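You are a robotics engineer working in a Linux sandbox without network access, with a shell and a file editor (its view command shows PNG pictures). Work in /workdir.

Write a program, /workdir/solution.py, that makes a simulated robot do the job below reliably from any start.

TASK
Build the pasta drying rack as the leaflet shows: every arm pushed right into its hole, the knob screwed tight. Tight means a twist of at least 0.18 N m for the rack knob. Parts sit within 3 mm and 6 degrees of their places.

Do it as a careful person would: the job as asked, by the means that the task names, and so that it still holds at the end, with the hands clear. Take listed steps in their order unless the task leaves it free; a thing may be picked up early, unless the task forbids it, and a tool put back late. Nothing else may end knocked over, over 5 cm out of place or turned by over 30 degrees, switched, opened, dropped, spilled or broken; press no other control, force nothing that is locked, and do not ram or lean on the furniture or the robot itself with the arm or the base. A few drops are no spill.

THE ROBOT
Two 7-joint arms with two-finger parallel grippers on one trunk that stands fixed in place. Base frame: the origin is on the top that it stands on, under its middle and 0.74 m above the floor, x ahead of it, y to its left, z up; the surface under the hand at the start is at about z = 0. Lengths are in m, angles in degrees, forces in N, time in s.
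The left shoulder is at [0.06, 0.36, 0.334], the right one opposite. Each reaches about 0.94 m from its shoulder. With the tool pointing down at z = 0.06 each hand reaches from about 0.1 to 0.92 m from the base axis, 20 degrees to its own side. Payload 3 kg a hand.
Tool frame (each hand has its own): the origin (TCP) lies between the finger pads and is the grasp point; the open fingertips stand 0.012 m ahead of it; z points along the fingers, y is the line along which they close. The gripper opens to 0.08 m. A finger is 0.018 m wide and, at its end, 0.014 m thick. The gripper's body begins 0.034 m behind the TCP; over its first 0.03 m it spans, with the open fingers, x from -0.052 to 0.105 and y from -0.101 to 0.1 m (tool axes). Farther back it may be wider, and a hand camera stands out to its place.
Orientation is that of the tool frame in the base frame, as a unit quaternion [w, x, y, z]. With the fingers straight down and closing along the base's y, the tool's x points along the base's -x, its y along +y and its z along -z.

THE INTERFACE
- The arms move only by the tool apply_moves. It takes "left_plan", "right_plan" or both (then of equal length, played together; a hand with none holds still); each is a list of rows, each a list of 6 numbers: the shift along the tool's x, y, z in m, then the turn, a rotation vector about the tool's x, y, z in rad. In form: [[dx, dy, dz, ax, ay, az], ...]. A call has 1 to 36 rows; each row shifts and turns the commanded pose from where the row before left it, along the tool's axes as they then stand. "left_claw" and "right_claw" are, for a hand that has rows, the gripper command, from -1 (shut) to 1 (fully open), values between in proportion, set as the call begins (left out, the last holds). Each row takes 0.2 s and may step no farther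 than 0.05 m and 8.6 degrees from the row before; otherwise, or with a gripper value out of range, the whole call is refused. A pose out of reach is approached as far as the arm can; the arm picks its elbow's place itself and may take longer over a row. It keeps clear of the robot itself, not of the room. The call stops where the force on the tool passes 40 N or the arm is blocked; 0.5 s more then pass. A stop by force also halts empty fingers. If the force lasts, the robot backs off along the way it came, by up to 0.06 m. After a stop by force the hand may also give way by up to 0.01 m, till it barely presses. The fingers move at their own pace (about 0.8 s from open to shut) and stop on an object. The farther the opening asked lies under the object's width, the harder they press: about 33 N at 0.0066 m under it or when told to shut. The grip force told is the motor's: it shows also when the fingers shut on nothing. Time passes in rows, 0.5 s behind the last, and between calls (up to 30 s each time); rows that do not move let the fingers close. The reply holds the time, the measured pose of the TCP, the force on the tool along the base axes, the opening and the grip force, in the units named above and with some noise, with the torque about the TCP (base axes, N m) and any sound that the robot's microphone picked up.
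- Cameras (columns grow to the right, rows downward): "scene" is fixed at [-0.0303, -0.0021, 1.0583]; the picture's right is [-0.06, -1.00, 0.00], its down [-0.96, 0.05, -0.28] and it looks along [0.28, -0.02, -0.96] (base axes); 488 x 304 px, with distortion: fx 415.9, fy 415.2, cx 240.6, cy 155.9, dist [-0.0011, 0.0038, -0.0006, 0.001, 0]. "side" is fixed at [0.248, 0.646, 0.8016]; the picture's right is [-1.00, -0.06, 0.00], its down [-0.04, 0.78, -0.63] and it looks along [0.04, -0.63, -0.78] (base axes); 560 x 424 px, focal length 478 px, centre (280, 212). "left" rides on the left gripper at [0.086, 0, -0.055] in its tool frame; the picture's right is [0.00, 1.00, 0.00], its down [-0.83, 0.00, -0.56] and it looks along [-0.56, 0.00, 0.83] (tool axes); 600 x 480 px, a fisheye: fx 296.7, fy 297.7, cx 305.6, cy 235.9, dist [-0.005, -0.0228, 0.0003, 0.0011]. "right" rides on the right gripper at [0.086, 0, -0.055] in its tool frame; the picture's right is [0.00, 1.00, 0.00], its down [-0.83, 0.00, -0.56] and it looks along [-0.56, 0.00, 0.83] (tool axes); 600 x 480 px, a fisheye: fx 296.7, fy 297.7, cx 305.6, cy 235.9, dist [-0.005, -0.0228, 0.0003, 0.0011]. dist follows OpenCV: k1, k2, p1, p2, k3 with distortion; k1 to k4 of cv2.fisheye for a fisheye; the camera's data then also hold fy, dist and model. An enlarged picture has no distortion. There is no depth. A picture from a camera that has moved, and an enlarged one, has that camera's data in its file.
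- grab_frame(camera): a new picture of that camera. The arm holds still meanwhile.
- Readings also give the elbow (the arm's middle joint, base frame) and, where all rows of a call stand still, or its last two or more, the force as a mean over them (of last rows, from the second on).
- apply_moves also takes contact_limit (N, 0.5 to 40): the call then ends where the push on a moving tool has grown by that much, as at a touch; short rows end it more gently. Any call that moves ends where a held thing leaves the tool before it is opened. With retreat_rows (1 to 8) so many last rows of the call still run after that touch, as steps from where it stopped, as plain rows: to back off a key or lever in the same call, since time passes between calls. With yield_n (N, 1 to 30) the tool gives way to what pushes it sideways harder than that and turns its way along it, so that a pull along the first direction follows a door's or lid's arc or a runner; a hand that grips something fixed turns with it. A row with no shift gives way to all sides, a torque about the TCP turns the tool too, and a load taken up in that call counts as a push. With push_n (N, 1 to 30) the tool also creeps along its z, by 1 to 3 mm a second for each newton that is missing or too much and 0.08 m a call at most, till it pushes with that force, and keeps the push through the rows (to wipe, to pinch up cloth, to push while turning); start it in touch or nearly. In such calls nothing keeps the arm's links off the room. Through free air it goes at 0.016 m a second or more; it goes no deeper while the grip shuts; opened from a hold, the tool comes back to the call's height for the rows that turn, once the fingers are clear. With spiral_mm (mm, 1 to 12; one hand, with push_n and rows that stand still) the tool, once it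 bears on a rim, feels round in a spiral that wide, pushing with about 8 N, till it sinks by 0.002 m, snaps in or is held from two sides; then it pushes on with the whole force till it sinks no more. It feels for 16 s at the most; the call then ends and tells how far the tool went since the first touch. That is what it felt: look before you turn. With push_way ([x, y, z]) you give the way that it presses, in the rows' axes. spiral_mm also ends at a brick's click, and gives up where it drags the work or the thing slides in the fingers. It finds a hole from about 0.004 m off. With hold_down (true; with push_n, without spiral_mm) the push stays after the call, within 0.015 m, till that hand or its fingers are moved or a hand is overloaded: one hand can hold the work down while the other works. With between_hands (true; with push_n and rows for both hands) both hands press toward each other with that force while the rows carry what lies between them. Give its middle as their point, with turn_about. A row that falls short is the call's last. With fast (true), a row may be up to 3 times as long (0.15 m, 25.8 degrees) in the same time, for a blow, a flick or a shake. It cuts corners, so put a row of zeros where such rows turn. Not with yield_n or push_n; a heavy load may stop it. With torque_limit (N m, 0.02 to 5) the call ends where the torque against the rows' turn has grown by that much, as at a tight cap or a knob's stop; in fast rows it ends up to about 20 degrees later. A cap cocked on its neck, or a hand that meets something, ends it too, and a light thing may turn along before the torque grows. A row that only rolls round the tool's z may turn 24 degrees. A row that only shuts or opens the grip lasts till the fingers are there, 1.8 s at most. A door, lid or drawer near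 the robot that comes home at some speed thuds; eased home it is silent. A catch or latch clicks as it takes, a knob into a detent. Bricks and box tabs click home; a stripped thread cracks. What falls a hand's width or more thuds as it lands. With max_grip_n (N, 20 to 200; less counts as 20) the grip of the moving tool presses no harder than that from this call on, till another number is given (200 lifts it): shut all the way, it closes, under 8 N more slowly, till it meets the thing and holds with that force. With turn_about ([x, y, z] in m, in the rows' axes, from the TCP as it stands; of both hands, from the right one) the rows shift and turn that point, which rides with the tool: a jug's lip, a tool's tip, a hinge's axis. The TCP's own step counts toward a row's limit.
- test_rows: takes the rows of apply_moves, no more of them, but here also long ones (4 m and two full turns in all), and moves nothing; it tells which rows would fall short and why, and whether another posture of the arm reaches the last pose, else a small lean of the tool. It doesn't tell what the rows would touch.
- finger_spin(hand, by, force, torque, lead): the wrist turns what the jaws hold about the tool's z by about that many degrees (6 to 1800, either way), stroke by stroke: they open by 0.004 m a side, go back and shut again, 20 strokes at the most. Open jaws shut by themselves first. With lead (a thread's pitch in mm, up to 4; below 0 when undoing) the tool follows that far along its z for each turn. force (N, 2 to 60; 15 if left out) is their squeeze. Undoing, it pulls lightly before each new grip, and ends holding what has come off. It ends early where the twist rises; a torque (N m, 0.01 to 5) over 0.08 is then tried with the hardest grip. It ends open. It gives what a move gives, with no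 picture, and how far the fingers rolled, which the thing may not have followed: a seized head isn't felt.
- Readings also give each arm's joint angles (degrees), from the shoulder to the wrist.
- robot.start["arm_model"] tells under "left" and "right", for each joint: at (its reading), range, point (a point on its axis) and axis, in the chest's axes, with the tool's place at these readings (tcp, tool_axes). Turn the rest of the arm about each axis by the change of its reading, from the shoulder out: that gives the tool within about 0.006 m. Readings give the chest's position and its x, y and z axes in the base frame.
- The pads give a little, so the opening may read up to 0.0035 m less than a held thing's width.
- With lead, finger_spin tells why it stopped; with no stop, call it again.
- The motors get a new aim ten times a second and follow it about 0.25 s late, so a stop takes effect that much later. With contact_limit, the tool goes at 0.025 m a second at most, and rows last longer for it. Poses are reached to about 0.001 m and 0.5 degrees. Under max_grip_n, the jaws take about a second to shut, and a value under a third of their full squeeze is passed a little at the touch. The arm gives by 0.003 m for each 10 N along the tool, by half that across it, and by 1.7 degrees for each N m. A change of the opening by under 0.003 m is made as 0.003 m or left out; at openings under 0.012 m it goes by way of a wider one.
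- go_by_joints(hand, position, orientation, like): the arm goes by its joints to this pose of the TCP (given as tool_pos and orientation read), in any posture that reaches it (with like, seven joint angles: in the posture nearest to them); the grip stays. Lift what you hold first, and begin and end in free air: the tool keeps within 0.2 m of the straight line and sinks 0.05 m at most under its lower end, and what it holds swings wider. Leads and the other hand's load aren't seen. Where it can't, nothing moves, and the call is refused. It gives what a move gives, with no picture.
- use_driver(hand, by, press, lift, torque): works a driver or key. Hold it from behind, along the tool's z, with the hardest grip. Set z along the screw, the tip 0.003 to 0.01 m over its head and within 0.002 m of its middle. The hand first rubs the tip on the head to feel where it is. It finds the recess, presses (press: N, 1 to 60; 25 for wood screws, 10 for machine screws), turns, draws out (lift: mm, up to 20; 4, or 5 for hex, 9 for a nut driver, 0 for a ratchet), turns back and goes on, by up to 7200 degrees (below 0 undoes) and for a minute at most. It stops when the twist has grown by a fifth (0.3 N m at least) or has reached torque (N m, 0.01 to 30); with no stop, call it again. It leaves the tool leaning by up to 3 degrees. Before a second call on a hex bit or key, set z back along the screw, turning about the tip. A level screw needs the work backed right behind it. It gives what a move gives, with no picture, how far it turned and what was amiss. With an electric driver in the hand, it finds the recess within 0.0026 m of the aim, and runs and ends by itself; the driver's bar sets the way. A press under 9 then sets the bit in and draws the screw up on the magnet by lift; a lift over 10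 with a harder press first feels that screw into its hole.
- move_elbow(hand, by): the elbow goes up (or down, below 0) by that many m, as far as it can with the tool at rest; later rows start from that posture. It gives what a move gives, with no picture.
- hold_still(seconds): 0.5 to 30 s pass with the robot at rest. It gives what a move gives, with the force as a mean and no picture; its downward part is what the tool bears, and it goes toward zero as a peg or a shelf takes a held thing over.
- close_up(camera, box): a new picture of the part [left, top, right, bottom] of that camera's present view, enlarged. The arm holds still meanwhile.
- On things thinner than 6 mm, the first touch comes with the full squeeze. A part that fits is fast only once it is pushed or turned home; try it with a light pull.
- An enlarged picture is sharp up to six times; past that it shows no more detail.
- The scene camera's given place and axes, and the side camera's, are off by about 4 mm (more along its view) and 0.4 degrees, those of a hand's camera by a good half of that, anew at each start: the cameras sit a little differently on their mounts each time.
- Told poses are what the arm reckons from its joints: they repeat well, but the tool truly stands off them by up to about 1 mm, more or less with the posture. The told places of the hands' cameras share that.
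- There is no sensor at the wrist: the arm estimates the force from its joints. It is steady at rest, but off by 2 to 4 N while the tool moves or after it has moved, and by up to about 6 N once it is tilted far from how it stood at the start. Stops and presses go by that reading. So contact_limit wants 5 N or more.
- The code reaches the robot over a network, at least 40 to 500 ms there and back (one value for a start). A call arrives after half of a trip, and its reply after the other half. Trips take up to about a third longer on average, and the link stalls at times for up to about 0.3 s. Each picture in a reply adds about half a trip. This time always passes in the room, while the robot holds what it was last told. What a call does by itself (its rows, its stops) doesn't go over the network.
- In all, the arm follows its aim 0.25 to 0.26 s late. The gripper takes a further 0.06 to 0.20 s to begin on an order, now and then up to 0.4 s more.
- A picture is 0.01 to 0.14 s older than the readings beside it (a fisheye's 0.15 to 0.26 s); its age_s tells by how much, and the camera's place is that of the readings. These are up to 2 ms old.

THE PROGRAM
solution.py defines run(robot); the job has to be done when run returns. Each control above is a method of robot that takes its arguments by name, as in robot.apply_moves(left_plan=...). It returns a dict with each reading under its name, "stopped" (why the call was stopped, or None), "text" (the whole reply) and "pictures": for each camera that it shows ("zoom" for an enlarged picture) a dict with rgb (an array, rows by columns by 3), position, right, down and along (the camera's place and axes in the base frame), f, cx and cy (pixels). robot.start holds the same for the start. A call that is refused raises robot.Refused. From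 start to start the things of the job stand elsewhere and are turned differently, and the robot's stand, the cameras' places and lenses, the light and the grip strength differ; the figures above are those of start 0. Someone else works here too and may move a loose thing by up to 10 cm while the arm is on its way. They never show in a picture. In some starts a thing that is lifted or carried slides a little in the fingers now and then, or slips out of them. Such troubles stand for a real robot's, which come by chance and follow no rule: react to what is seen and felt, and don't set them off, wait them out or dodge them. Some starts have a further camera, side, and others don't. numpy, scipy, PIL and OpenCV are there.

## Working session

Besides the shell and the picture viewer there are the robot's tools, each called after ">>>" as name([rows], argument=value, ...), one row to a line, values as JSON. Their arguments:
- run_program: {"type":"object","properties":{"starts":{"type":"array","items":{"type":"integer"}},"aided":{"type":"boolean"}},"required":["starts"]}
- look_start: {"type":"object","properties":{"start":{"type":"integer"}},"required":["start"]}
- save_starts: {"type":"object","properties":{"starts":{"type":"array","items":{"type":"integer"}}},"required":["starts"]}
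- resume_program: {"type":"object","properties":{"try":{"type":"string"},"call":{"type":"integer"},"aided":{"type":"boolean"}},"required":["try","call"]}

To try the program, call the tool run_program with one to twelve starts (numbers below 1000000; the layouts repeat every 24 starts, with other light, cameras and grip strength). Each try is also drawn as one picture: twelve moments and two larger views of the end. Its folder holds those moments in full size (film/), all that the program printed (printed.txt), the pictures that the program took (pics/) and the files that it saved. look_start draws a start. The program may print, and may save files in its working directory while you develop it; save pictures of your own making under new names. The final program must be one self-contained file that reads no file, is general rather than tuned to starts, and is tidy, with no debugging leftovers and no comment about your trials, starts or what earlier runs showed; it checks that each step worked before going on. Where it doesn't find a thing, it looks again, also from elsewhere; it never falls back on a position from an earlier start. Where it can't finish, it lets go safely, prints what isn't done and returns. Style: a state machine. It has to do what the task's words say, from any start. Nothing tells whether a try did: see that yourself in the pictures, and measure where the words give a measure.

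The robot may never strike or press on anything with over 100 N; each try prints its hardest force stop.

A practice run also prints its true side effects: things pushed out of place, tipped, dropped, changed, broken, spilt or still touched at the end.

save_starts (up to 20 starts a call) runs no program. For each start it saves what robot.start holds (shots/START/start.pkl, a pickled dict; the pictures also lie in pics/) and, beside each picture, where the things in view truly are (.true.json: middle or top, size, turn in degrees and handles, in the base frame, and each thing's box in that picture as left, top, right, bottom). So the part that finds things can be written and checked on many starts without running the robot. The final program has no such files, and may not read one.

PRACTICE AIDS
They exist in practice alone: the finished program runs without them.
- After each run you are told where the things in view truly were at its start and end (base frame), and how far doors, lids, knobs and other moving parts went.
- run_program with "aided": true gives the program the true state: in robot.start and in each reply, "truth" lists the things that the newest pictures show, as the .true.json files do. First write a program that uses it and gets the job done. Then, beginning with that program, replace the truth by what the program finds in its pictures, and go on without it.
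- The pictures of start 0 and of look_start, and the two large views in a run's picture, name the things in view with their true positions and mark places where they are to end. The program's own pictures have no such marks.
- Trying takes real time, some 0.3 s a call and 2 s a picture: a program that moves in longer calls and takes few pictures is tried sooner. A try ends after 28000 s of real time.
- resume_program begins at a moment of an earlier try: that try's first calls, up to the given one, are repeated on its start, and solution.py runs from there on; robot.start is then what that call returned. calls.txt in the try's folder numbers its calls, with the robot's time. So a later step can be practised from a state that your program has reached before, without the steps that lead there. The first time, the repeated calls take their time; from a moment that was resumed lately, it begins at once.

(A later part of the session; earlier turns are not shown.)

```bash
cd /workdir && cat src/48_find.py src/50_body.py src/52_plan.py src/54_bench.py
```

```text
# ---------------------------------------------------------------- finding things


def level_grid(low, high, pitch, height):
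    """Points in a level plane; rows run along y and columns along x."""
    x, y = np.meshgrid(np.arange(low[0], high[0], pitch), np.arange(low[1], high[1], pitch))
    return np.dstack([x, y, np.full_like(x, height)])


def warmth(rgb):
    """How far a colour is from blue toward red, whatever its brightness; wood is warm."""
    return np.log((rgb[..., 0] + 4.0) / (rgb[..., 2] + 4.0))


def greenness(rgb):
    return np.log((rgb[..., 1] + 4.0) / (rgb[..., 0] + 4.0))


def colour_at(picture, points):
    """The middle colour of those of the points that the picture frames."""
    pixels = picture.project(points)
    return np.median(sample(picture.rgb, np.clip(pixels, 0, picture.size - 1)[None])[0], axis=0)


class Room:
    """The tabletop's extent, and the walls and the leaflet that stand where it ends."""

    PITCH = 0.01

    def __init__(self, pictures):
        grid = level_grid((0.15, -1.1), (1.0, 0.6), self.PITCH, 0.0)
        table = np.zeros(grid.shape[:2], bool)
        for picture in pictures:
            seen = picture.shows(grid.reshape(-1, 3)).reshape(table.shape)
            tone = warmth(sample(smooth(picture.rgb.astype(np.float32), 1), picture.project(grid)))
            near = tone[seen & (grid[..., 0] < 0.55) & (np.abs(grid[..., 1]) < 0.4)]
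            table |= seen & (tone > np.percentile(near, 75) - 0.25)
        table = cv2.morphologyEx(table.astype(np.uint8), cv2.MORPH_OPEN, np.ones((3, 3))) > 0
        x, y = grid[0, :, 0], grid[:, 0, 1]
        reach = np.where(table, x, -np.inf).max(1)
        along = np.convolve(table.sum(1) >= 8, np.ones(5), "same") > 2.5
        self.right, self.left = y[along].min() - self.PITCH / 2, y[along].max()
        self.front = np.percentile(reach[along], 75) + self.PITCH / 2
        short = along & (reach < self.front - 0.1) & (reach > self.front - 0.3)
        count, labels = cv2.connectedComponents(short.astype(np.uint8)[None])
        widest = labels[0] == 1 + np.argmax(np.bincount(labels[0], minlength=2)[1:])
        self.solids = Obstacles(planes=[(UP, 0.0), (-heading(0), -self.front), (heading(np.pi / 2), self.right)])
        self.solids += self._overhang(0.25, 0.72) + self._overhang(0.12, 0.58) + POLE
        self.leaflet = None
        if widest.sum() * self.PITCH > 0.1:
            self.leaflet = (np.median(reach[widest]), y[widest].min() - 0.02, y[widest].max() + 0.02)
            self.solids += self._easel(*self.leaflet)

    def _overhang(self, depth, height):
        """Space by the front wall that is kept free for a shelf."""
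        return Obstacles(boxes=[(Pose((self.front, 0, height + 0.5)), np.array([depth, 2, 0.5]))])

    def _easel(self, foot, right, left):
        slope = np.array([self.front - 0.05 - foot, 0, LEAFLET_HEIGHT])
        turn = axes(slope, heading(0))
        middle = np.array([foot, (right + left) / 2, 0]) + slope / 2 + 0.1 * turn[:, 0]
        return Obstacles(boxes=[(Pose(middle, turn), np.array([0.1, (left - right) / 2, np.linalg.norm(slope) / 2]))])

    def holds(self, points):
        """Which of the points lie over the open table."""
        return self.solids.distance(points * (1, 1, 0) + 0.02 * UP) > 0.005


class Overhead:
    """A picture redrawn as the table would look from straight above, in which shapes are sought by their outlines."""

    HEIGHT = 0.022

    def __init__(self, picture, room, pitch=0.001):
        self.picture, self.pitch = picture, pitch
        coarse = level_grid((-0.15, -1.0), (0.8, 0.8), 0.01, self.HEIGHT).reshape(-1, 3)
        coarse = coarse[room.holds(coarse) & (unit(picture.frame.p - coarse)[:, 2] > 0.6)]
        coarse = coarse[picture.shows(coarse)]
        self.empty = len(coarse) < 10
        if self.empty:
            return
        low = coarse.min(0)[:2] - 0.02
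        self.grid = level_grid(low, coarse.max(0)[:2] + 0.02, pitch, self.HEIGHT)
        marks = np.zeros(self.grid.shape[:2], np.uint8)
        marks[tuple(np.round((coarse[:, :2] - low) / pitch).astype(int).T[::-1])] = 1
        self.seen = (cv2.dilate(marks, np.ones((int(0.011 / pitch) + 1,) * 2)) > 0) & picture.frames(self.grid)
        self.rgb = sample(smooth(picture.rgb.astype(np.float32), 0.6), picture.project(self.grid))
        field = Edges(self.rgb, 0.9).field(1.5) * self.seen[..., None]
        self.field = field / np.maximum(np.linalg.norm(field, axis=2, keepdims=True), 1)

    def guesses(self, shape, rests, count, least=0.25):
        """The likeliest poses of a shape that lies in one of these ways."""
        if self.empty:
            return []
        scores, heights = [], []
        for rest in rests:
            points, tangents = shape.outline(rest.inverse()(5 * UP + 0.01))
            points, tangents = rest(points), tangents @ rest.R.T
            low = points[:, 2] < rest.p[2] + 0.03
            points, normals = points[low], doubled(unit(np.cross(tangents[low], UP)[:, :2]))
            cells = np.round(points[:, 1::-1] / self.pitch).astype(int)
            half = np.abs(cells).max(0)
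            kernel = np.zeros((*(2 * half + 1), 2), np.float32)
            np.add.at(kernel, tuple((cells + half).T), normals / len(points))
            scores.append(sum(cv2.filter2D(self.field[..., k], -1, kernel[..., k], borderType=cv2.BORDER_CONSTANT)
                              for k in range(2)))
            heights.append(points[:, 2].mean())
        which, best = np.argmax(scores, 0), np.max(scores, 0) * self.seen
        peak = (best >= cv2.dilate(best, np.ones((17, 17)))) & (best > least)
        eye, out = self.picture.frame.p, []
        for row, column in np.argwhere(peak)[np.argsort(-best[peak])][:count]:
            k = which[row, column]
            place = eye + (self.grid[row, column] - eye) * (eye[2] - heights[k]) / (eye[2] - self.HEIGHT)
            out.append((best[row, column], rests[k].shifted(flat(place))))
        return out


def leaning(height, tilt, count, period=2 * np.pi):
    """Poses at this height whose axes lean by the tilt, all round."""
    return [Pose(height * UP, rot(tilt * heading(angle))) for angle in np.arange(count) * period / count]


# How the parts usually lie: kind, resting poses, doubt along the part's own axes, and guesses to try in a picture.
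USUAL_RESTS = [
    (WHITE, leaning(0.017, 0, 1), (0.004, 0.004, 0.005, 0.12, 0.12, 0), 4),
    (SPACER, leaning(0.015, 0, 1) + leaning(0.017, 0.45, 8), (0.004, 0.004, 0.005, 0.15, 0.15, 0), 4),
    (KNOB, leaning(0.021, 0, 1), (0.004, 0.004, 0.005, 0.05, 0.05, 0), 3),
    (ARM, [Pose(0.02 * UP, axes(heading(angle), UP)) for angle in np.arange(45) * np.pi / 45],
     (0.007, 0.005, 0.007, 0.03, 0.02, 0), 12),
]


def hub_kind(picture, pose, neutral):
    """Tells a hub by the colour of its top, against the greenness of something white."""
    shade = greenness(colour_at(picture, pose(ring(0.018, HUB_HEIGHT / 2, 24)[0]))) - neutral
    return GREEN if shade > 0.17 else RED if shade < -0.3 else WHITE


def find_parts(picture, room, rests, neutral):
    """The parts that lie wholly in the picture; the same one may be found more than once."""
    overhead, parts = Overhead(picture, room), []
    for kind, poses, spread, count in rests:
        for score, guess in overhead.guesses(kind.rough, poses, count):
            fit = Fit([picture], kind.rough, guess, spread, guess.R).search(480)
            if fit.quality > 0.58 and fit.seen > 0.92:
                found = hub_kind(picture, fit.pose, neutral) if kind in HUBS else kind
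                parts.append(Part(found, fit.pose, fit.quality + score / 2))
    return parts
# ---------------------------------------------------------------- the robot


class Setback(Exception):
    """A step did not work; the state machine looks again, near the clue if there is one, and retries."""

    def __init__(self, why, clue=None):
        super().__init__(why)
        self.clue = clue


class StandLost(Setback):
    """The stand has to be found anew."""


class Body:
    """The robot's controls in terms of poses."""

    def __init__(self, robot):
        self.robot, self.reading = robot, robot.start
        chest = Pose(robot.start["chest position"], np.array(robot.start["chest axes"]).T)
        self.arms = {hand: ArmModel(robot.start["arm_model"][hand], chest) for hand in HANDS}
        self.lens = {name: Picture(data) for name, data in robot.start["pictures"].items()}
        self.mount = {hand: self.pose(hand).inverse() * self.lens[hand].told for hand in HANDS}
        self.correction = {name: Pose() for name in self.lens}

    def pose(self, hand):
        w, x, y, z = self.reading[hand + "_orientation"]
        return Pose(self.reading[hand + "_tool_pos"], Rotation.from_quat([x, y, z, w]).as_matrix())

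    def joints(self, hand):
        return np.radians(self.reading[hand + "_joint angles"])

    def opening(self, hand):
        return self.reading[hand + "_width"]

    def force(self, hand):
        return np.array(self.reading[hand + "_force"])

    def rest(self, seconds=0.5):
        self.reading = self.robot.hold_still(seconds=seconds)

    def swing(self, hand, q, pose):
        """Goes by the joints to a pose, in the posture nearest to q."""
        x, y, z, w = Rotation.from_matrix(pose.R).as_quat()
        self.reading = self.robot.go_by_joints(hand=hand, position=pose.p.tolist(), like=np.degrees(q).tolist(),
                                               orientation=[float(v) for v in (w, x, y, z)])
        return self.reading["stopped"]

    def glide(self, hand, goal, pace=0.035, opening=None, settle=0, **options):
        """Goes straight to a pose, at most pace in a row, and tells why it was stopped, if it was."""
        here = self.pose(hand)
        distance, angle = here.gap(goal)
        count = int(max(distance / pace, angle / 0.13)) + 1
        poses = [here.toward(goal, k / count) for k in range(count + 1)]
        steps = [a.inverse() * b for a, b in zip(poses, poses[1:])]
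        rows = [[*step.p.tolist(), *rotvec(step.R).tolist()] for step in steps] + [[0.0] * 6] * settle
        if opening is not None:
            options[hand + "_claw"] = opening / 0.04 - 1
        for first in range(0, len(rows), 36):
            self.reading = self.robot.apply_moves(**{hand + "_plan": rows[first:first + 36]}, **options)
            if self.reading["stopped"]:
                break
        return self.reading["stopped"]

    def jaws(self, hand, opening, **options):
        """Sets the opening, with the arm at rest."""
        self.reading = self.robot.apply_moves(**{hand + "_plan": [[0.0] * 6], hand + "_claw": opening / 0.04 - 1}, **options)

    def camera(self, name, tool=None):
        """A camera's frame; for a hand's camera, with the tool as it stands or at the given pose."""
        told = (tool or self.pose(name)) * self.mount[name] if name in HANDS else self.lens[name].told
        return told * self.correction[name]

    def look(self, name, points=None):
        """A picture from a camera, enlarged round the points if any are given."""
        lens = self.lens[name]
        if points is None and name in HANDS:
            return Picture(self.robot.grab_frame(camera=name)["pictures"][name], self.correction[name], self.solids(name))
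        low, high = np.zeros(2), lens.size
        if points is not None:
            pixels = lens.project(points, self.camera(name))
            half = np.clip(np.ptp(pixels, axis=0).max() / 2, 50, lens.size.min() / 2)
            middle = np.clip((pixels.min(0) + pixels.max(0)) / 2, half, lens.size - half)
            low, high = middle - half, middle + half
        reply = self.robot.close_up(camera=name, box=[int(v) for v in (*low, *high)])
        return Picture(reply["pictures"]["zoom"], self.correction[name], self.solids(name))

    def solids(self, camera=None):
        """The robot's own parts, as they may block the view of this camera."""
        balls, boxes = [], []
        for hand in HANDS:
            tool, arm = self.pose(hand), self.arms[hand]
            centres, radii = arm.spheres(self.joints(hand), finger_spheres(self.opening(hand)))
            keep = np.ones(len(radii), bool)
            if hand == camera:
                keep[len(arm.link):len(arm.link) + len(arm.hand)] = False
                boxes.append((tool * Pose((0, 0, -0.07)), np.array([0.0235, 0.102, 0.036])))
            balls += [(c, c, r) for c, r in zip(centres[0, keep], radii[keep])]
        return Obstacles(rods=balls, boxes=boxes)
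# ---------------------------------------------------------------- planning approaches


class Way:
    """An approach at a fixed orientation: the tool passes the leads (offsets from the goal) and ends at the goal.

    Fine holds the spheres of the fingers and their load, which may pass closer to things than the hand's body.
    """

    def __init__(self, goal, leads, fine, cost=0.0, grip=None):
        self.goal, self.leads, self.fine, self.cost, self.grip = goal, leads, fine, cost, grip

    def poses(self):
        return [self.goal.shifted(lead) for lead in self.leads]

    def points(self):
        """Places of the tool from the goal outward."""
        corners = [np.zeros(3)] + self.leads[::-1]
        steps = [np.linspace(a, b, 4)[1:] for a, b in zip(corners, corners[1:])]
        return self.goal.p + np.vstack([corners[0]] + steps)


class Reach:
    """A way that a hand can go, with its posture at the way's beginning; the score tells how easily."""

    def __init__(self, hand, way, posture, score):
        self.hand, self.way, self.posture, self.score = hand, way, posture, score


def best(reaches):
    return max(filter(None, reaches), key=lambda reach: reach.score, default=None)


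def ease(gap):
    """The worth of a gap to the obstacles: none when it is too tight, and 1 when it is ample."""
    return np.where(gap < 0.004, -np.inf, np.minimum(gap / 0.03, 1))


def plan(hand, arm, obstacles, ways, rng, posture=None):
    """The best of the ways for this arm, if it can go any; near the given posture if there is one."""
    R, points = np.array([way.goal.R for way in ways]), np.array([way.points() for way in ways])
    cost = np.array([way.cost for way in ways])

    def gap(spheres):
        centres = points[:, :, None] + np.einsum("nij,nkj->nki", R, spheres[..., :3])[:, None]
        return ((obstacles + arm.foot).distance(centres) - spheres[:, None, :, 3]).min((1, 2))

    worth = ease(np.minimum(gap(np.array([arm.hand] * len(ways))), 5 * gap(np.array([way.fine for way in ways])) + 0.01))
    order = [k for k in np.argsort(cost - worth, kind="stable") if np.isfinite(worth[k])]
    found, space = None, Space(arm, obstacles)
    for first in range(0, len(order), 16):
        if found and found.score > (worth - cost)[order[first]] - 0.15:
            break
        batch = np.repeat(order[first:first + 16], 12 if len(order) > 4 else 40)
        paths, reached = arm.follow(R[batch], points[batch], arm.seeds(points[batch, 0], rng))
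        batch, paths = batch[reached], paths[reached]
        if len(batch):
            links = space.clearance(paths[:, ::3].reshape(-1, 7)).reshape(len(batch), -1).min(1)
            score = np.minimum(worth[batch], ease(links)) - cost[batch] - arm.strain(paths).max(1)
            if posture is not None:
                score -= 0.03 * np.linalg.norm(paths[:, -1] - posture, axis=1)
            k = np.argmax(score)
            if np.isfinite(score[k]):
                found = best([found, Reach(hand, ways[batch[k]], paths[k, -1], score[k])])
    return found


def load_spheres(kind, grip):
    """Spheres round the fingers, a little open, and round the part that they hold."""
    return np.vstack([finger_spheres(kind.opening), Part(kind, grip).spheres()])


def end_grip(kind, spin, lean):
    """Where a round part sits in the tool when it is taken from its top, the tool leaning from its axis."""
    return pointing_down(kind.grip_height * UP, spin, lean).inverse()


def side_grip(shift, lean):
    """Where an arm sits in the tool, its z toward the camera, when it is taken that far along it from its middle."""
    return Pose(-shift * np.array([1, 0, 0]) + 0.004 * UP, axes(heading(0), -UP)).turned((0, lean, 0), 0.004 * UP)


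def grasp(part, grip, cost=0.0):
    """The way to take a part with this grip."""
    goal = part.pose * grip.inverse()
    return Way(goal, [-0.075 * goal.z], finger_spheres(part.kind.opening), cost, grip)


def round_grasps(part, leans):
    return [grasp(part, end_grip(part.kind, spin, lean), 0.7 * abs(lean))
            for lean in leans for spin in np.arange(24) * np.pi / 12]


def arm_grasps(part, grips):
    """Ways to take a lying arm, from either end, with each (grip, cost)."""
    return [grasp(Part(ARM, Pose(part.pose.p, axes(end * part.pose.z, UP))), grip, cost)
            for end in (-1, 1) for grip, cost in grips]


ARM_GRIPS = [(side_grip(shift, np.radians(lean)), 8 * abs(shift) + 0.012 * abs(lean))
             for shift in (0, -0.018, 0.018) for lean in (0, -20, 20)]


def sight(goal, target, seen_at):
    """The lead from which the target is seen at this place in the tool frame."""
    return target - goal(seen_at)


def insertions(rack, hole, grips):
    """Ways to bring an arm in front of its hole; they begin above and aside, where the hub is in view."""
    seat, ways = rack.arm(hole), []
    for grip, cost in grips:
        goal = seat * grip.inverse()
        before = (HOLE_DEPTH + 0.006) * seat.z
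        for side in (-1, 1):
            leads = [before + 0.13 * UP + side * 0.06 * seat.y, before + 0.04 * UP, before]
            ways.append(Way(goal, leads, load_spheres(ARM, grip), cost, grip))
    return ways


def threadings(rack, grip):
    """Ways to lower the next part of the stack onto the post, as far as the hand can go with it."""
    kind, seat, ways = STACK[rack.height], rack.seat(rack.height), []
    for spin in np.arange(0, 2 * np.pi, np.pi / (2 if kind in HUBS else 12)):
        goal = seat.turned(spin * UP) * grip.inverse()
        goal = goal.shifted(max(0, STUD_TOP - 0.024 - goal.p[2]) * UP)
        above = (STUD_TOP + 0.005 + kind.half - (goal * grip).p[2]) * UP
        view = sight(goal, rack.pose(POST_TOP * UP), 0.09 * UP)
        ways.append(Way(goal, [view, above], finger_spheres(kind.opening), 0.0, grip))
    return ways


def overlooks(spot, solids, rng):
    """Ways to hold the camera well above a spot, looking down at it past the solids."""
    ways, round_about = [], spot + np.vstack([ring(0.05, 0, 6)[0], ring(0.12, 0, 12)[0]])
    for facing in np.arange(8) * np.pi / 4:
        for back in (-0.12, 0.0, 0.12):
            goal = pointing_down(spot + 0.37 * UP + (0.05 - back) * heading(facing), facing, 2.3 * back - 0.5)
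            hidden = solids.blocks(round_about, goal((0.086, 0, -0.055))).mean()
            ways.append(Way(goal, [], finger_spheres(0.08), 2 * abs(back) + 2 * hidden + rng.uniform(0, 0.2)))
    return ways


def stand_views(rack, facings):
    """Ways to hold the hand over the post, its camera turned to one of the facings; the first is preferred."""
    return [Way(pointing_down(rack.pose.p + SAFE_HEIGHT * UP, facing), [], finger_spheres(0.08), abs(wrap(facing - facings[0])) / 2)
            for facing in facings]
# ---------------------------------------------------------------- what is on the table


class Bench:
    """What is known of the table: the room, the rack, the loose parts, and where the ground is bare."""

    PITCH = 0.004

    def __init__(self, room):
        self.room, self.rack, self.parts = room, None, []
        self.grid = level_grid((0.08, room.right), (room.front, room.left), self.PITCH, 0.004)
        self.bare = np.zeros(self.grid.shape[:2], bool)

    def solids(self, rack=None, leave_out=None, bare=False):
        """Everything in the way, but for one loose part or one place on the rack."""
        rack = rack or self.rack
        unknown = Obstacles(boxes=[(Pose((0.4, 0, 0)), np.array([0.23, 0.6, STUD_TOP]))])
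        solids = self.room.solids + (rack.solids(bare, leave_out) if rack else unknown)
        return sum((part.solids() for part in self.parts if part is not leave_out), solids)

    def loose(self, kind):
        """The loose parts of a kind, the nearest to the rack first."""
        parts = [part for part in self.parts if part.kind is kind]
        return sorted(parts, key=lambda part: np.linalg.norm(part.pose.p - self.rack.pose.p))

    def missing(self, kinds):
        return [kind for kind in dict.fromkeys(kinds) if len(self.loose(kind)) < kinds.count(kind)]

    def note(self, part):
        """Takes a found part in, unless a better one is known at its place."""
        rivals = [other for other in self.parts if part.overlaps(other)]
        if all(other.quality < part.quality for other in rivals):
            self.parts = [other for other in self.parts if other not in rivals] + [part]

    def note_ground(self, picture):
        """Marks where the picture shows an even colour, and so neither a thing nor the edge of a mat."""
        seen = picture.shows(self.grid.reshape(-1, 3)).reshape(self.bare.shape)
        tone = warmth(sample(smooth(picture.rgb.astype(np.float32), 2), picture.project(self.grid)))
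        even = cv2.morphologyEx(tone, cv2.MORPH_GRADIENT, np.ones((3, 3))) < 0.2
        self.bare[seen] = even[seen]

    def free_spots(self, radius, vacated=None):
        """Places with bare ground this far round them; the ground under a thing that will be moved counts as bare."""
        free = self.bare & self.room.holds(self.grid)
        for part in self.parts:
            free &= part.solids().distance(self.grid * (1, 1, 0) + part.pose.p[2] * UP) > 0.005
        if vacated is not None:
            free |= vacated.distance(self.grid) < 0.012
        room = cv2.distanceTransform(np.pad(free, 1).astype(np.uint8), cv2.DIST_L2, 5)[1:-1, 1:-1] * self.PITCH
        return self.grid[::4, ::4][room[::4, ::4] > radius] * (1, 1, 0)

    def lookouts(self):
        """Places over which to look, so that all the table is seen."""
        spots = level_grid((0.1, self.room.right + 0.15), (self.room.front - 0.1, self.room.left), 0.19, 0.02)
        return list(spots.reshape(-1, 3))
```

```bash
cd /workdir && cat src/60_worker.py src/70_choose.py src/90_job.py
```

```text
# ---------------------------------------------------------------- moving and measuring

PARKED = np.radians([-22, -72, 0, 144, 0, 110, -22])
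HEADROOM = Obstacles(planes=[(UP, 0.05)])


class Worker:
    """Moves one hand at a time among the things on the bench, and measures them with that hand's camera."""

    def __init__(self, body, bench):
        self.body, self.bench = body, bench
        self.rng = np.random.default_rng(0)
        self.hand = HANDS[0]
        self.held = None  # the part in that hand, with its pose in the tool frame

    @property
    def tool(self):
        return self.body.pose(self.hand)

    def other_arm(self, hand, parked):
        other = other_hand(hand)
        centres, radii = self.body.arms[other].spheres(PARKED if parked else self.body.joints(other), finger_spheres(0.08))
        near = slice(None) if not parked else radii > 0.03
        return Obstacles(rods=[(c, c, r + Space.SELF_MARGIN / 2) for c, r in zip(centres[0, near], radii[near])])

    def plan(self, hand, ways, solids):
        posture = self.body.joints(hand) if hand == self.hand else PARKED
        return plan(hand, self.body.arms[hand], solids + self.other_arm(hand, True), ways, self.rng, posture)

    def plan_either(self, ways, solids):
        """Plans for the hand that is at work, and for the other as well if that one is free to rest and has it hard."""
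        reach = self.plan(self.hand, ways, solids)
        if self.held or (reach and reach.score > 0.5):
            return reach
        return best([reach, self.plan(other_hand(self.hand), ways, solids)])

    def travel(self, reach, opening=None):
        """Takes the hand to the beginning of its way, with the other arm parked."""
        if reach is None:
            raise Setback("out of reach")
        self.park(other_hand(reach.hand))
        self.hand = reach.hand
        beginning = (reach.way.poses() + [reach.way.goal])[0]
        self._route(self.hand, reach.posture, beginning)
        self.move(beginning, settle=2, opening=opening)

    def park(self, hand):
        if np.abs(self.body.joints(hand) - PARKED).max() > 0.2:
            self._route(hand, PARKED, self.body.arms[hand].forward(PARKED))

    def _route(self, hand, goal, pose):
        arm, here = self.body.arms[hand], self.body.joints(hand)
        riding = finger_spheres(self.body.opening(hand))
        if self.held and hand == self.hand:
            riding = np.vstack([riding, self.held.spheres()])
        space = Space(arm, self.bench.solids() + HEADROOM + self.other_arm(hand, False), riding)
        route = space.route(here, goal, self.rng) or space.route(here, goal, self.rng, 0.008)
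        if route is None:
            raise Setback("no free path")
        for corner in route:
            count = int(np.abs((corner - here) / [1, 1, 1, 1, 1.5, 1.5, 2.6]).max()) + 1
            for q in np.linspace(here, corner, count + 1)[1:]:
                try:
                    self.check(self.body.swing(hand, q, pose if np.allclose(q, goal) else arm.forward(q)))
                except self.body.robot.Refused:
                    for step in np.linspace(here, q, 5)[1:]:
                        self.check(self.body.glide(hand, arm.forward(step)))
                here = q

    def check(self, stopped=None):
        """Raises if the held part is gone or the move was stopped."""
        if self.held and not self.grips(self.held.kind):
            name, self.held = self.held.kind.name, None
            raise Setback(f"the {name} slipped out", self.tool.p)
        if stopped:
            raise Setback(stopped)

    def grips(self, kind):
        return -0.0055 < self.body.opening(self.hand) - 2 * kind.radius < 0.003

    def move(self, pose, **options):
        """Goes straight through free air."""
        self.check(self.body.glide(self.hand, pose, **options))
        distance, angle = self.tool.gap(pose)
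        if distance > 0.004 or angle > 0.04:
            raise Setback("the arm fell short")

    def aim(self, pose):
        """Goes to a pose as exactly as the arm can."""
        for _ in range(3):
            self.move(pose, settle=2)
            if self.tool.gap(pose)[0] < 0.0003:
                break

    def feel(self, pose, limit=7):
        """Goes slowly toward a pose till it touches something, and tells how much of the way is left."""
        way = unit(pose.p - self.tool.p)
        self.body.glide(self.hand, pose, pace=0.005, contact_limit=limit)
        self.check()
        return float((pose.p - self.tool.p) @ way)

    def shut(self, kind, grip):
        self.body.jaws(self.hand, 0.0)
        if not self.grips(kind):
            self.body.jaws(self.hand, kind.opening)
            raise Setback(f"the fingers missed the {kind.name}", self.tool.p)
        self.held = Part(kind, grip)

    def release(self):
        self.body.jaws(self.hand, self.held.kind.opening)
        self.held = None

    def look(self, points=None):
        return self.body.look(self.hand, points)

    def hiding(self, leave_out=None, bare=False):
        """The rack and the held part, as they may block the view."""
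        solids = self.bench.rack.solids(bare, leave_out)
        return solids + Part(self.held.kind, self.tool * self.held.pose).solids() if self.held else solids

    def measure(self, part, spread, others=None, picture=None, shape=None):
        """Fits a part that is about where it is thought to be; the spread is along its own axes."""
        picture = picture or self.look(part.extent(0.004 + 2 * max(spread[:3])))
        return Fit([picture], shape or part.kind.shape, part.pose, spread, part.pose.R, others).search()

    def measure_grip(self):
        """Sees how the held part sits in the fingers, which leave it free only to slide and to swivel between them."""
        kind, tool = self.held.kind, self.tool
        part = Part(kind, tool * self.held.pose)
        picture = self.look(part.extent(0.008))
        for scale in (1, 4):
            spread = np.array([0.002 * scale, 0.0006, 0.002 * scale, 0.01, 0.05 * scale, 0.01])
            fit = Fit([picture], kind.rough, part.pose, spread, tool.R).search()
            if fit.quality > 0.5:
                break
        else:
            raise Setback(f"the {kind.name} can't be made out in the fingers")
        if kind in HUBS:
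            pose = spun(fit.pose, best_spin([fit], kind.shape))
            fit = Fit([picture], kind.shape, pose, (0.0005, 0.0005, 0.0005, 0.01, 0.01, 0.04), pose.R).refine()
        self.held.pose = tool.inverse() * fit.pose
        return self.held.pose

    def stand_pictures(self):
        rack = self.bench.rack
        return [self.look(rack.extent()), self.look(ball(rack.pose((POST_TOP - 0.008) * UP), 0.028))]

    def measure_stand(self):
        """Sees where the stand is, to a fraction of a millimetre."""
        rack, pictures = self.bench.rack, self.stand_pictures()
        fit = Fit(pictures, STAND, rack.pose, (0.003, 0.003, 0.0005, 0.001, 0.001, 0), others=self.hiding(bare=True)).search()
        if fit.quality < 0.5:
            raise StandLost("the stand is not where it was")
        rack.pose = Pose(fit.pose.p, axes(UP, fit.pose.x)).shifted(POST_TOP * flat(fit.pose.z))
        return rack.pose
# ---------------------------------------------------------------- choosing what to do

LEANS = np.radians([0, -20, 20, -35, -50])


class Errand:
    """A part to take by this reach, the state that puts it away, and the hole that it is for, if any."""

    def __init__(self, part, reach, then, score, hole=None):
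        self.part, self.reach, self.then, self.score, self.hole = part, reach, then, score, hole


def worth(option):
    return option.score if option else -2.0


class Chooser:
    """Works out which hand does what, and what has to be moved first so that every step can be reached."""

    def __init__(self, worker):
        self.worker, self.bench = worker, worker.bench

    def insertion(self, hand, hole, grips=ARM_GRIPS, rack=None):
        rack = rack or self.bench.rack
        return self.worker.plan(hand, insertions(rack, hole, grips), self.bench.solids(rack, hole[0]))

    def threading(self, hand, grip, rack=None):
        rack = rack or self.bench.rack
        return self.worker.plan(hand, threadings(rack, grip), self.bench.solids(rack, bare=True))

    def hardest_hole(self, pose):
        """How easy the hardest of all holes would be to fill with the stand at this pose."""
        scores = []
        for hole in Rack(pose).holes():
            rack = Rack(pose, hole[0] + 1, set(Rack(pose).holes(hole[0] + 1)) - {hole})
            left = worth(self.insertion(HANDS[0], hole, rack=rack))
            scores.append(left if left > 0.3 else max(left, worth(self.insertion(HANDS[1], hole, rack=rack))))
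        return min(scores)

    def better_site(self):
        """A pose near by for the bare stand, if there is too little room round it where it is."""
        bench, here = self.bench, self.bench.rack.pose
        score, site = self.hardest_hole(here), None
        if score > 0:
            return None
        fixed = sum((arm.foot for arm in self.worker.body.arms.values()), bench.room.solids)
        spots = bench.free_spots(BASE_RADIUS + 0.006, bench.rack.solids())
        merit = 3 * np.minimum(fixed.distance(spots + 0.26 * UP), 0.235) - np.linalg.norm(spots - here.p, axis=1)
        for spot in spots[np.argsort(-merit)[:5]]:
            there = self.hardest_hole(Pose(spot, here.R))
            if there > score + 0.2:
                score, site = there, Pose(spot, here.R)
            if score > 0.2:
                break
        return site

    def stacking(self, part, rack):
        """The errand that puts a part on the post of this rack."""
        errands = []
        for hand in HANDS:
            take = self.worker.plan(hand, round_grasps(part, LEANS[:1] if part.kind is KNOB else LEANS), self.bench.solids(rack, part))
            put = take and self.threading(hand, take.way.grip, rack)
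            if put:
                then = State.SCREW if part.kind is KNOB else State.THREAD
                errands.append(Errand(part, take, then, take.score + min(put.score - 0.5, 0)))
        return best(errands)

    def clearing(self):
        """The errand that moves a part from where it could hardly be taken when its turn comes, if there is one."""
        rack = self.bench.rack
        for level in range(rack.height, len(STACK)):
            kind = STACK[level]
            parts = self.bench.loose(kind)[STACK[rack.height:level].count(kind):]
            if not parts or parts[0].handy:
                continue
            part = parts[0]
            later = worth(self.stacking(part, rack.before(level)))
            if later < 0.2:
                now = self.worker.plan_either(round_grasps(part, LEANS), self.bench.solids(leave_out=part))
                if worth(now) > later + 0.3:
                    return Errand(part, now, State.SET_DOWN, now.score)
            part.handy = True
        return None

    def resting_place(self, hand, kind):
        """A bare spot from which this hand can easily take a part, even beside the finished rack."""
        bench, rack = self.bench, self.bench.rack.before(len(STACK) - 1)
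        spots = bench.free_spots(kind.radius + 0.02)
        solids = sum((arm.foot for arm in self.worker.body.arms.values()), bench.solids(rack))
        span = np.linalg.norm(spots - flat(self.worker.body.arms[hand].shoulder), axis=1)
        merit = 3 * np.minimum(solids.distance(spots + 0.17 * UP), 0.14) - np.abs(span - 0.45) / 3
        ways = [grasp(Part(kind, Pose(spot + (kind.half + 0.004) * UP)), end_grip(kind, spin, 0), 0.01 * rank)
                for rank, spot in enumerate(spots[np.argsort(-merit)[:30]]) for spin in np.arange(6) * np.pi / 3]
        reach = ways and self.worker.plan(hand, ways, solids)
        return flat(reach.way.goal.p) if reach else None

    def arming(self):
        """The errand that brings an arm to an open hole: the arms near the rack go first, each by its easier hand."""
        holes = self.bench.rack.open_holes()
        puts = {(hand, hole): self.insertion(hand, hole) for hand in HANDS for hole in holes}
        found = None
        for rank, part in enumerate(self.bench.loose(ARM)):
            solids = self.bench.solids(leave_out=part)
            for hand in HANDS:
                hole = max(holes, key=lambda hole: min(worth(puts[hand, hole]), 0.4) - worth(puts[other_hand(hand), hole]) / 3)
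                put = puts[hand, hole]
                take = put and self.worker.plan(hand, arm_grasps(part, [(put.way.grip, 0)]), solids)
                if put and worth(take) < 0.2:
                    take = self.worker.plan(hand, arm_grasps(part, ARM_GRIPS), solids)
                    put = take and self.insertion(hand, hole, [(take.way.grip, 0)])
                if take and put:
                    score = min(take.score, put.score) + (take.score + put.score) / 4 - 0.1 * rank
                    found = best([found, Errand(part, take, State.INSERT, score, hole)])
            if worth(found) > 0.35 - 0.1 * rank:
                break
        return found
# ---------------------------------------------------------------- the job


class State(Enum):
    SURVEY = auto()
    FIND_STAND = auto()
    CALIBRATE = auto()
    SEARCH = auto()
    MOVE_STAND = auto()
    CHOOSE = auto()
    PICK = auto()
    SET_DOWN = auto()
    THREAD = auto()
    INSERT = auto()
    SCREW = auto()
    INSPECT = auto()
    RECOVER = auto()
    FINISH = auto()
    END = auto()


class Job:
    """The state machine: each state is the method of its name, which returns the next state."""

    def __init__(self, robot):
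        self.robot, self.body = robot, Body(robot)
        self.bench = self.worker = self.chooser = self.errand = self.trouble = self.clue = None
        self.neutral, self.sited, self.setbacks = {}, False, 0

    def run(self):
        state = State.SURVEY
        while state is not State.END:
            try:
                state = getattr(self, state.name.lower())()
            except (Setback, self.robot.Refused) as trouble:
                self.trouble, self.setbacks = trouble, self.setbacks + 1
                state = State.END if state is State.FINISH else State.RECOVER

    def survey(self):
        """Lifts both hands over the table and sees where its edges, the walls and the leaflet are."""
        body = self.body
        for hand, side in zip(HANDS, (1, -1)):
            here = body.pose(hand)
            body.glide(hand, here.shifted(max(0, SAFE_HEIGHT - here.p[2]) * UP))
            body.glide(hand, pointing_down((0.38, 0.36 * side, 0.42), 0), settle=2)
        self.bench = Bench(Room([body.look(hand) for hand in HANDS]))
        self.worker = Worker(body, self.bench)
        self.chooser = Chooser(self.worker)
        return State.FIND_STAND

    def find_stand(self):
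        body, bench = self.body, self.bench
        for camera in ("left", "right", "scene"):
            for _, guess in Overhead(body.look(camera), bench.room, 0.003).guesses(ROUND_STAND, [Pose()], 2):
                picture = body.look(camera, Rack(guess).extent())
                fit = Fit([picture], ROUND_STAND, guess, (0.006, 0.006, 0.004, 0.003, 0.003, 0)).search()
                if fit.quality > 0.5:
                    bench.rack = Rack(Pose(flat(fit.pose.p)))
                    return State.CALIBRATE
        raise Setback("the stand is not to be seen")

    def calibrate(self):
        """Looks at the stand from three sides with each hand, to correct its camera and to see how the post is turned."""
        worker, rack, turns = self.worker, self.bench.rack, []
        for hand in HANDS:
            fits, toward = [], bearing(rack.pose.p - self.body.arms[hand].shoulder)
            for turn in np.radians([-75, 0, 75]):
                views = stand_views(rack, toward + turn + np.radians([0, -20, 20, -40, 40]))
                worker.travel(worker.plan(hand, views, self.bench.solids()))
                pictures = worker.stand_pictures()
                fit = Fit(pictures, ROUND_STAND, rack.pose, (0.007, 0.007, 0.005, 0.005, 0.005, 0)).search()
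                if fit.quality < 0.5:
                    raise StandLost("the stand is not where it was")
                fits.append(fit)
                spun = best_spin(pictures[1:], STAND, fit.pose)
                turns.append(bearing(Fit(pictures, STAND, spun, (0.0002, 0.0002, 0.0002, 0, 0, 0.05)).refine().pose.x))
                self.neutral[hand] = greenness(colour_at(pictures[0], fit.pose(ring(0.06, BASE_HEIGHT, 60)[0])))
            self.body.correction[hand] *= mount_error(fits)
        middle = np.angle(np.exp(4j * np.array(turns)).sum()) / 4
        rack.pose = Pose(rack.pose.p, rot((middle + np.median(wrap(np.array(turns) - middle, np.pi / 2))) * UP))
        worker.measure_stand()
        return State.SEARCH

    def search(self):
        """Looks over the table, from the clue outward, till no part is missing."""
        worker, bench = self.worker, self.bench
        clue = bench.rack.pose.p if self.clue is None else self.clue
        spots, last = bench.lookouts(), clue
        while spots and (missing := bench.missing(bench.rack.needs())):
            spot = last = spots.pop(np.argmin([np.linalg.norm(spot - clue) + np.linalg.norm(spot - last) / 2 for spot in spots]))
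            standing = sum((arm.foot for arm in self.body.arms.values()), POLE + bench.rack.solids())
            reach = bench.room.holds(spot + ring(0.08, 0, 8)[0]).any() and worker.plan_either(overlooks(spot, standing, worker.rng), bench.solids())
            if reach:
                worker.travel(reach)
                picture = worker.look(spot + ring(0.2, 0, 16)[0])
                picture.blockers += POLE + bench.rack.solids()
                bench.note_ground(picture)
                for part in find_parts(picture, bench.room, USUAL_RESTS, self.neutral[worker.hand]):
                    bench.note(part)
        if missing := bench.missing(bench.rack.needs()):
            raise Setback(f"no {missing[0].name} is to be found")
        return State.CHOOSE if self.sited else State.MOVE_STAND

    def move_stand(self):
        """Lifts the bare stand by its post to a place near by, if the hands couldn't reach round it where it is."""
        worker, rack = self.worker, self.bench.rack
        site = self.chooser.better_site()
        if site:
            ways = [grasp(Part(POST, rack.pose), end_grip(POST, spin, 0)) for spin in np.arange(4) * np.pi / 2]
            reach = worker.plan_either(ways, self.bench.solids(bare=True))
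            worker.travel(reach, POST.opening)
            hold = reach.way.grip.inverse()
            if worker.feel(worker.measure_stand() * hold) > 0.002:
                raise Setback("the hand met something at the post")
            worker.shut(POST, reach.way.grip)
            self.body.glide(worker.hand, worker.tool.shifted(0.008 * UP), pace=0.004)
            self.body.glide(worker.hand, (site * hold).shifted(0.008 * UP), pace=0.008, contact_limit=10)
            self.body.glide(worker.hand, Pose(flat(worker.tool.p), site.R) * hold, pace=0.003)
            worker.release()
            rack.pose = Pose(flat(worker.tool.p), site.R)
            worker.move(worker.tool.shifted(0.1 * UP), settle=2)
            worker.measure_stand()
        self.sited = True
        return State.CHOOSE

    def choose(self):
        """Picks the next step of the leaflet, or a part that has to be moved out of the way first."""
        bench, rack = self.bench, self.bench.rack
        if not rack.needs():
            return State.INSPECT
        if bench.missing(rack.needs()):
            return State.SEARCH
        self.errand = self.chooser.clearing()
        if not self.errand and rack.open_holes():
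            self.errand = self.chooser.arming()
        elif not self.errand:
            self.errand = self.chooser.stacking(bench.loose(STACK[rack.height])[0], rack)
        if not self.errand:
            raise Setback("the next part can't be reached")
        return State.PICK

    def pick(self):
        """Looks at the part once more from close by, takes it and lifts it."""
        worker, part, way = self.worker, self.errand.part, self.errand.reach.way
        kind, expected = part.kind, way.goal * way.grip
        worker.travel(self.errand.reach, kind.opening)
        spread = (0.004, 0.003, 0.004, 0.02, 0.02, 0) if kind is ARM else (0.003, 0.003, 0.004, 0.1, 0.1, 0)
        fit = worker.measure(Part(kind, expected), spread, worker.hiding(), shape=kind.rough)
        if fit.quality < 0.55:
            self.bench.parts.remove(part)
            raise Setback(f"the {kind.name} is not where it was", expected.p)
        part.pose = fit.pose
        distance, angle = expected.gap(fit.pose)
        if distance > 0.012 or angle > 0.2:
            return State.CHOOSE
        goal = fit.pose * way.grip.inverse()
        worker.move(goal.shifted(-0.035 * goal.z))
        if worker.feel(goal) > 0.003:
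            worker.move(goal.shifted(way.leads[0]))
            raise Setback(f"the hand met something at the {kind.name}")
        self.bench.parts.remove(part)
        worker.shut(kind, worker.tool.inverse() * fit.pose)
        worker.move(goal.shifted(way.leads[0]), pace=0.015, settle=1)
        worker.measure_grip()
        return self.errand.then

    def set_down(self):
        """Stands the held part on a bare spot."""
        worker, kind, grip = self.worker, self.worker.held.kind, self.worker.held.pose
        spot = self.chooser.resting_place(worker.hand, kind)
        if spot is None:
            raise Setback("there is no bare spot")
        ways = [grasp(Part(kind, Pose(spot + (kind.half + 0.004) * UP, rot(spin * UP))), grip) for spin in np.arange(24) * np.pi / 12]
        reach = worker.plan(worker.hand, ways, self.bench.solids())
        worker.travel(reach)
        goal = reach.way.goal * grip * worker.measure_grip().inverse()
        worker.move(goal.shifted(0.015 * UP))
        worker.feel(goal.shifted(-0.006 * UP))
        part = Part(kind, worker.tool * worker.held.pose, 2.0)
        part.handy = True
        worker.release()
        self.bench.note(part)
        worker.move(reach.way.poses()[0])
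        return State.CHOOSE

    def over_post(self):
        """Brings the held part just over the stud, and returns its way down."""
        worker, rack = self.worker, self.bench.rack
        worker.travel(self.chooser.threading(worker.hand, worker.held.pose))
        worker.measure_stand()
        way = min(threadings(rack, worker.measure_grip()), key=lambda way: worker.tool.gap(way.goal)[1])
        worker.aim(way.poses()[-1])
        return way

    def thread(self):
        """Lowers a hub or a spacer onto the post, lets it slide to its seat and sees that it is there."""
        worker, rack = self.worker, self.bench.rack
        kind, way = worker.held.kind, self.over_post()
        if worker.feel(way.goal) > 0.002:
            worker.move(way.poses()[-1])
            raise Setback(f"the {kind.name} doesn't go onto the post")
        worker.release()
        worker.move(way.poses()[-1])
        worker.move(way.poses()[0], settle=2)
        seat = rack.seat(rack.height)
        fit = worker.measure(Part(kind, seat), (0.001, 0.001, 0.003, 0.01, 0.01, 0.04), worker.hiding())
        if fit.quality < 0.5 or abs(fit.pose.p[2] - seat.p[2]) > 0.003:
            raise Setback(f"the {kind.name} is not on its seat")
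        rack.height += 1
        return State.CHOOSE

    def measure_hub(self, level):
        worker, seat = self.worker, self.bench.rack.seat(level)
        fit = worker.measure(Part(STACK[level], seat), (0.002, 0.002, 0.0007, 0.003, 0.003, 0.04), worker.hiding(level))
        if fit.quality < 0.5:
            raise StandLost("the rack is not where it was")
        return fit.pose

    def insert(self):
        """Pushes the held arm into its hole till the stand gives way a little, lets go and sees that it is home."""
        worker, rack, hole = self.worker, self.bench.rack, self.errand.hole
        level = hole[0]
        reach = self.chooser.insertion(worker.hand, hole, [(worker.held.pose, 0)])
        worker.travel(reach)
        view, above, before = reach.way.leads
        seat = self.measure_hub(level) * rack.seat(level).inverse() * rack.arm(hole)
        worker.move((seat * worker.held.pose.inverse()).shifted(above), settle=1)
        goal = seat * worker.measure_grip().inverse()
        worker.move(goal.shifted(before))
        worker.aim(goal.shifted(before))
        worker.feel(goal.shifted(-0.002 * seat.z), 10)
        worker.release()
        worker.move(goal.shifted(0.04 * UP))
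        worker.move(goal.shifted(view), settle=2)
        hub = self.measure_hub(level)
        fit = worker.measure(Part(ARM, seat), (0.002, 0.002, 0.003, 0.03, 0.03, 0), worker.hiding())
        if fit.quality < 0.5:
            raise Setback("the arm is not in its hole", seat.p)
        print("out", np.linalg.norm(fit.pose.p - hub.p) - SEATED)
        rack.filled.add(hole)
        return State.CHOOSE

    def screw(self):
        """Sets the knob on the stud and turns it till it is tight."""
        worker, rack = self.worker, self.bench.rack
        way = self.over_post()
        print("left", worker.feel(way.goal, 5), worker.tool.p)
        for _ in range(4):
            self.body.reading = self.robot.finger_spin(hand=worker.hand, by=1800, force=20, torque=0.25, lead=1.25)
            print(self.body.reading["text"][:400], worker.tool.p)
        worker.release()
        worker.move(worker.tool.shifted(0.08 * UP), settle=2)
        rack.height += 1
        return State.CHOOSE

    def inspect(self):
        return State.FINISH

    def recover(self):
        print(self.trouble)
        return State.FINISH

    def finish(self):
        return State.END


def run(robot):
    Job(robot).run()
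```

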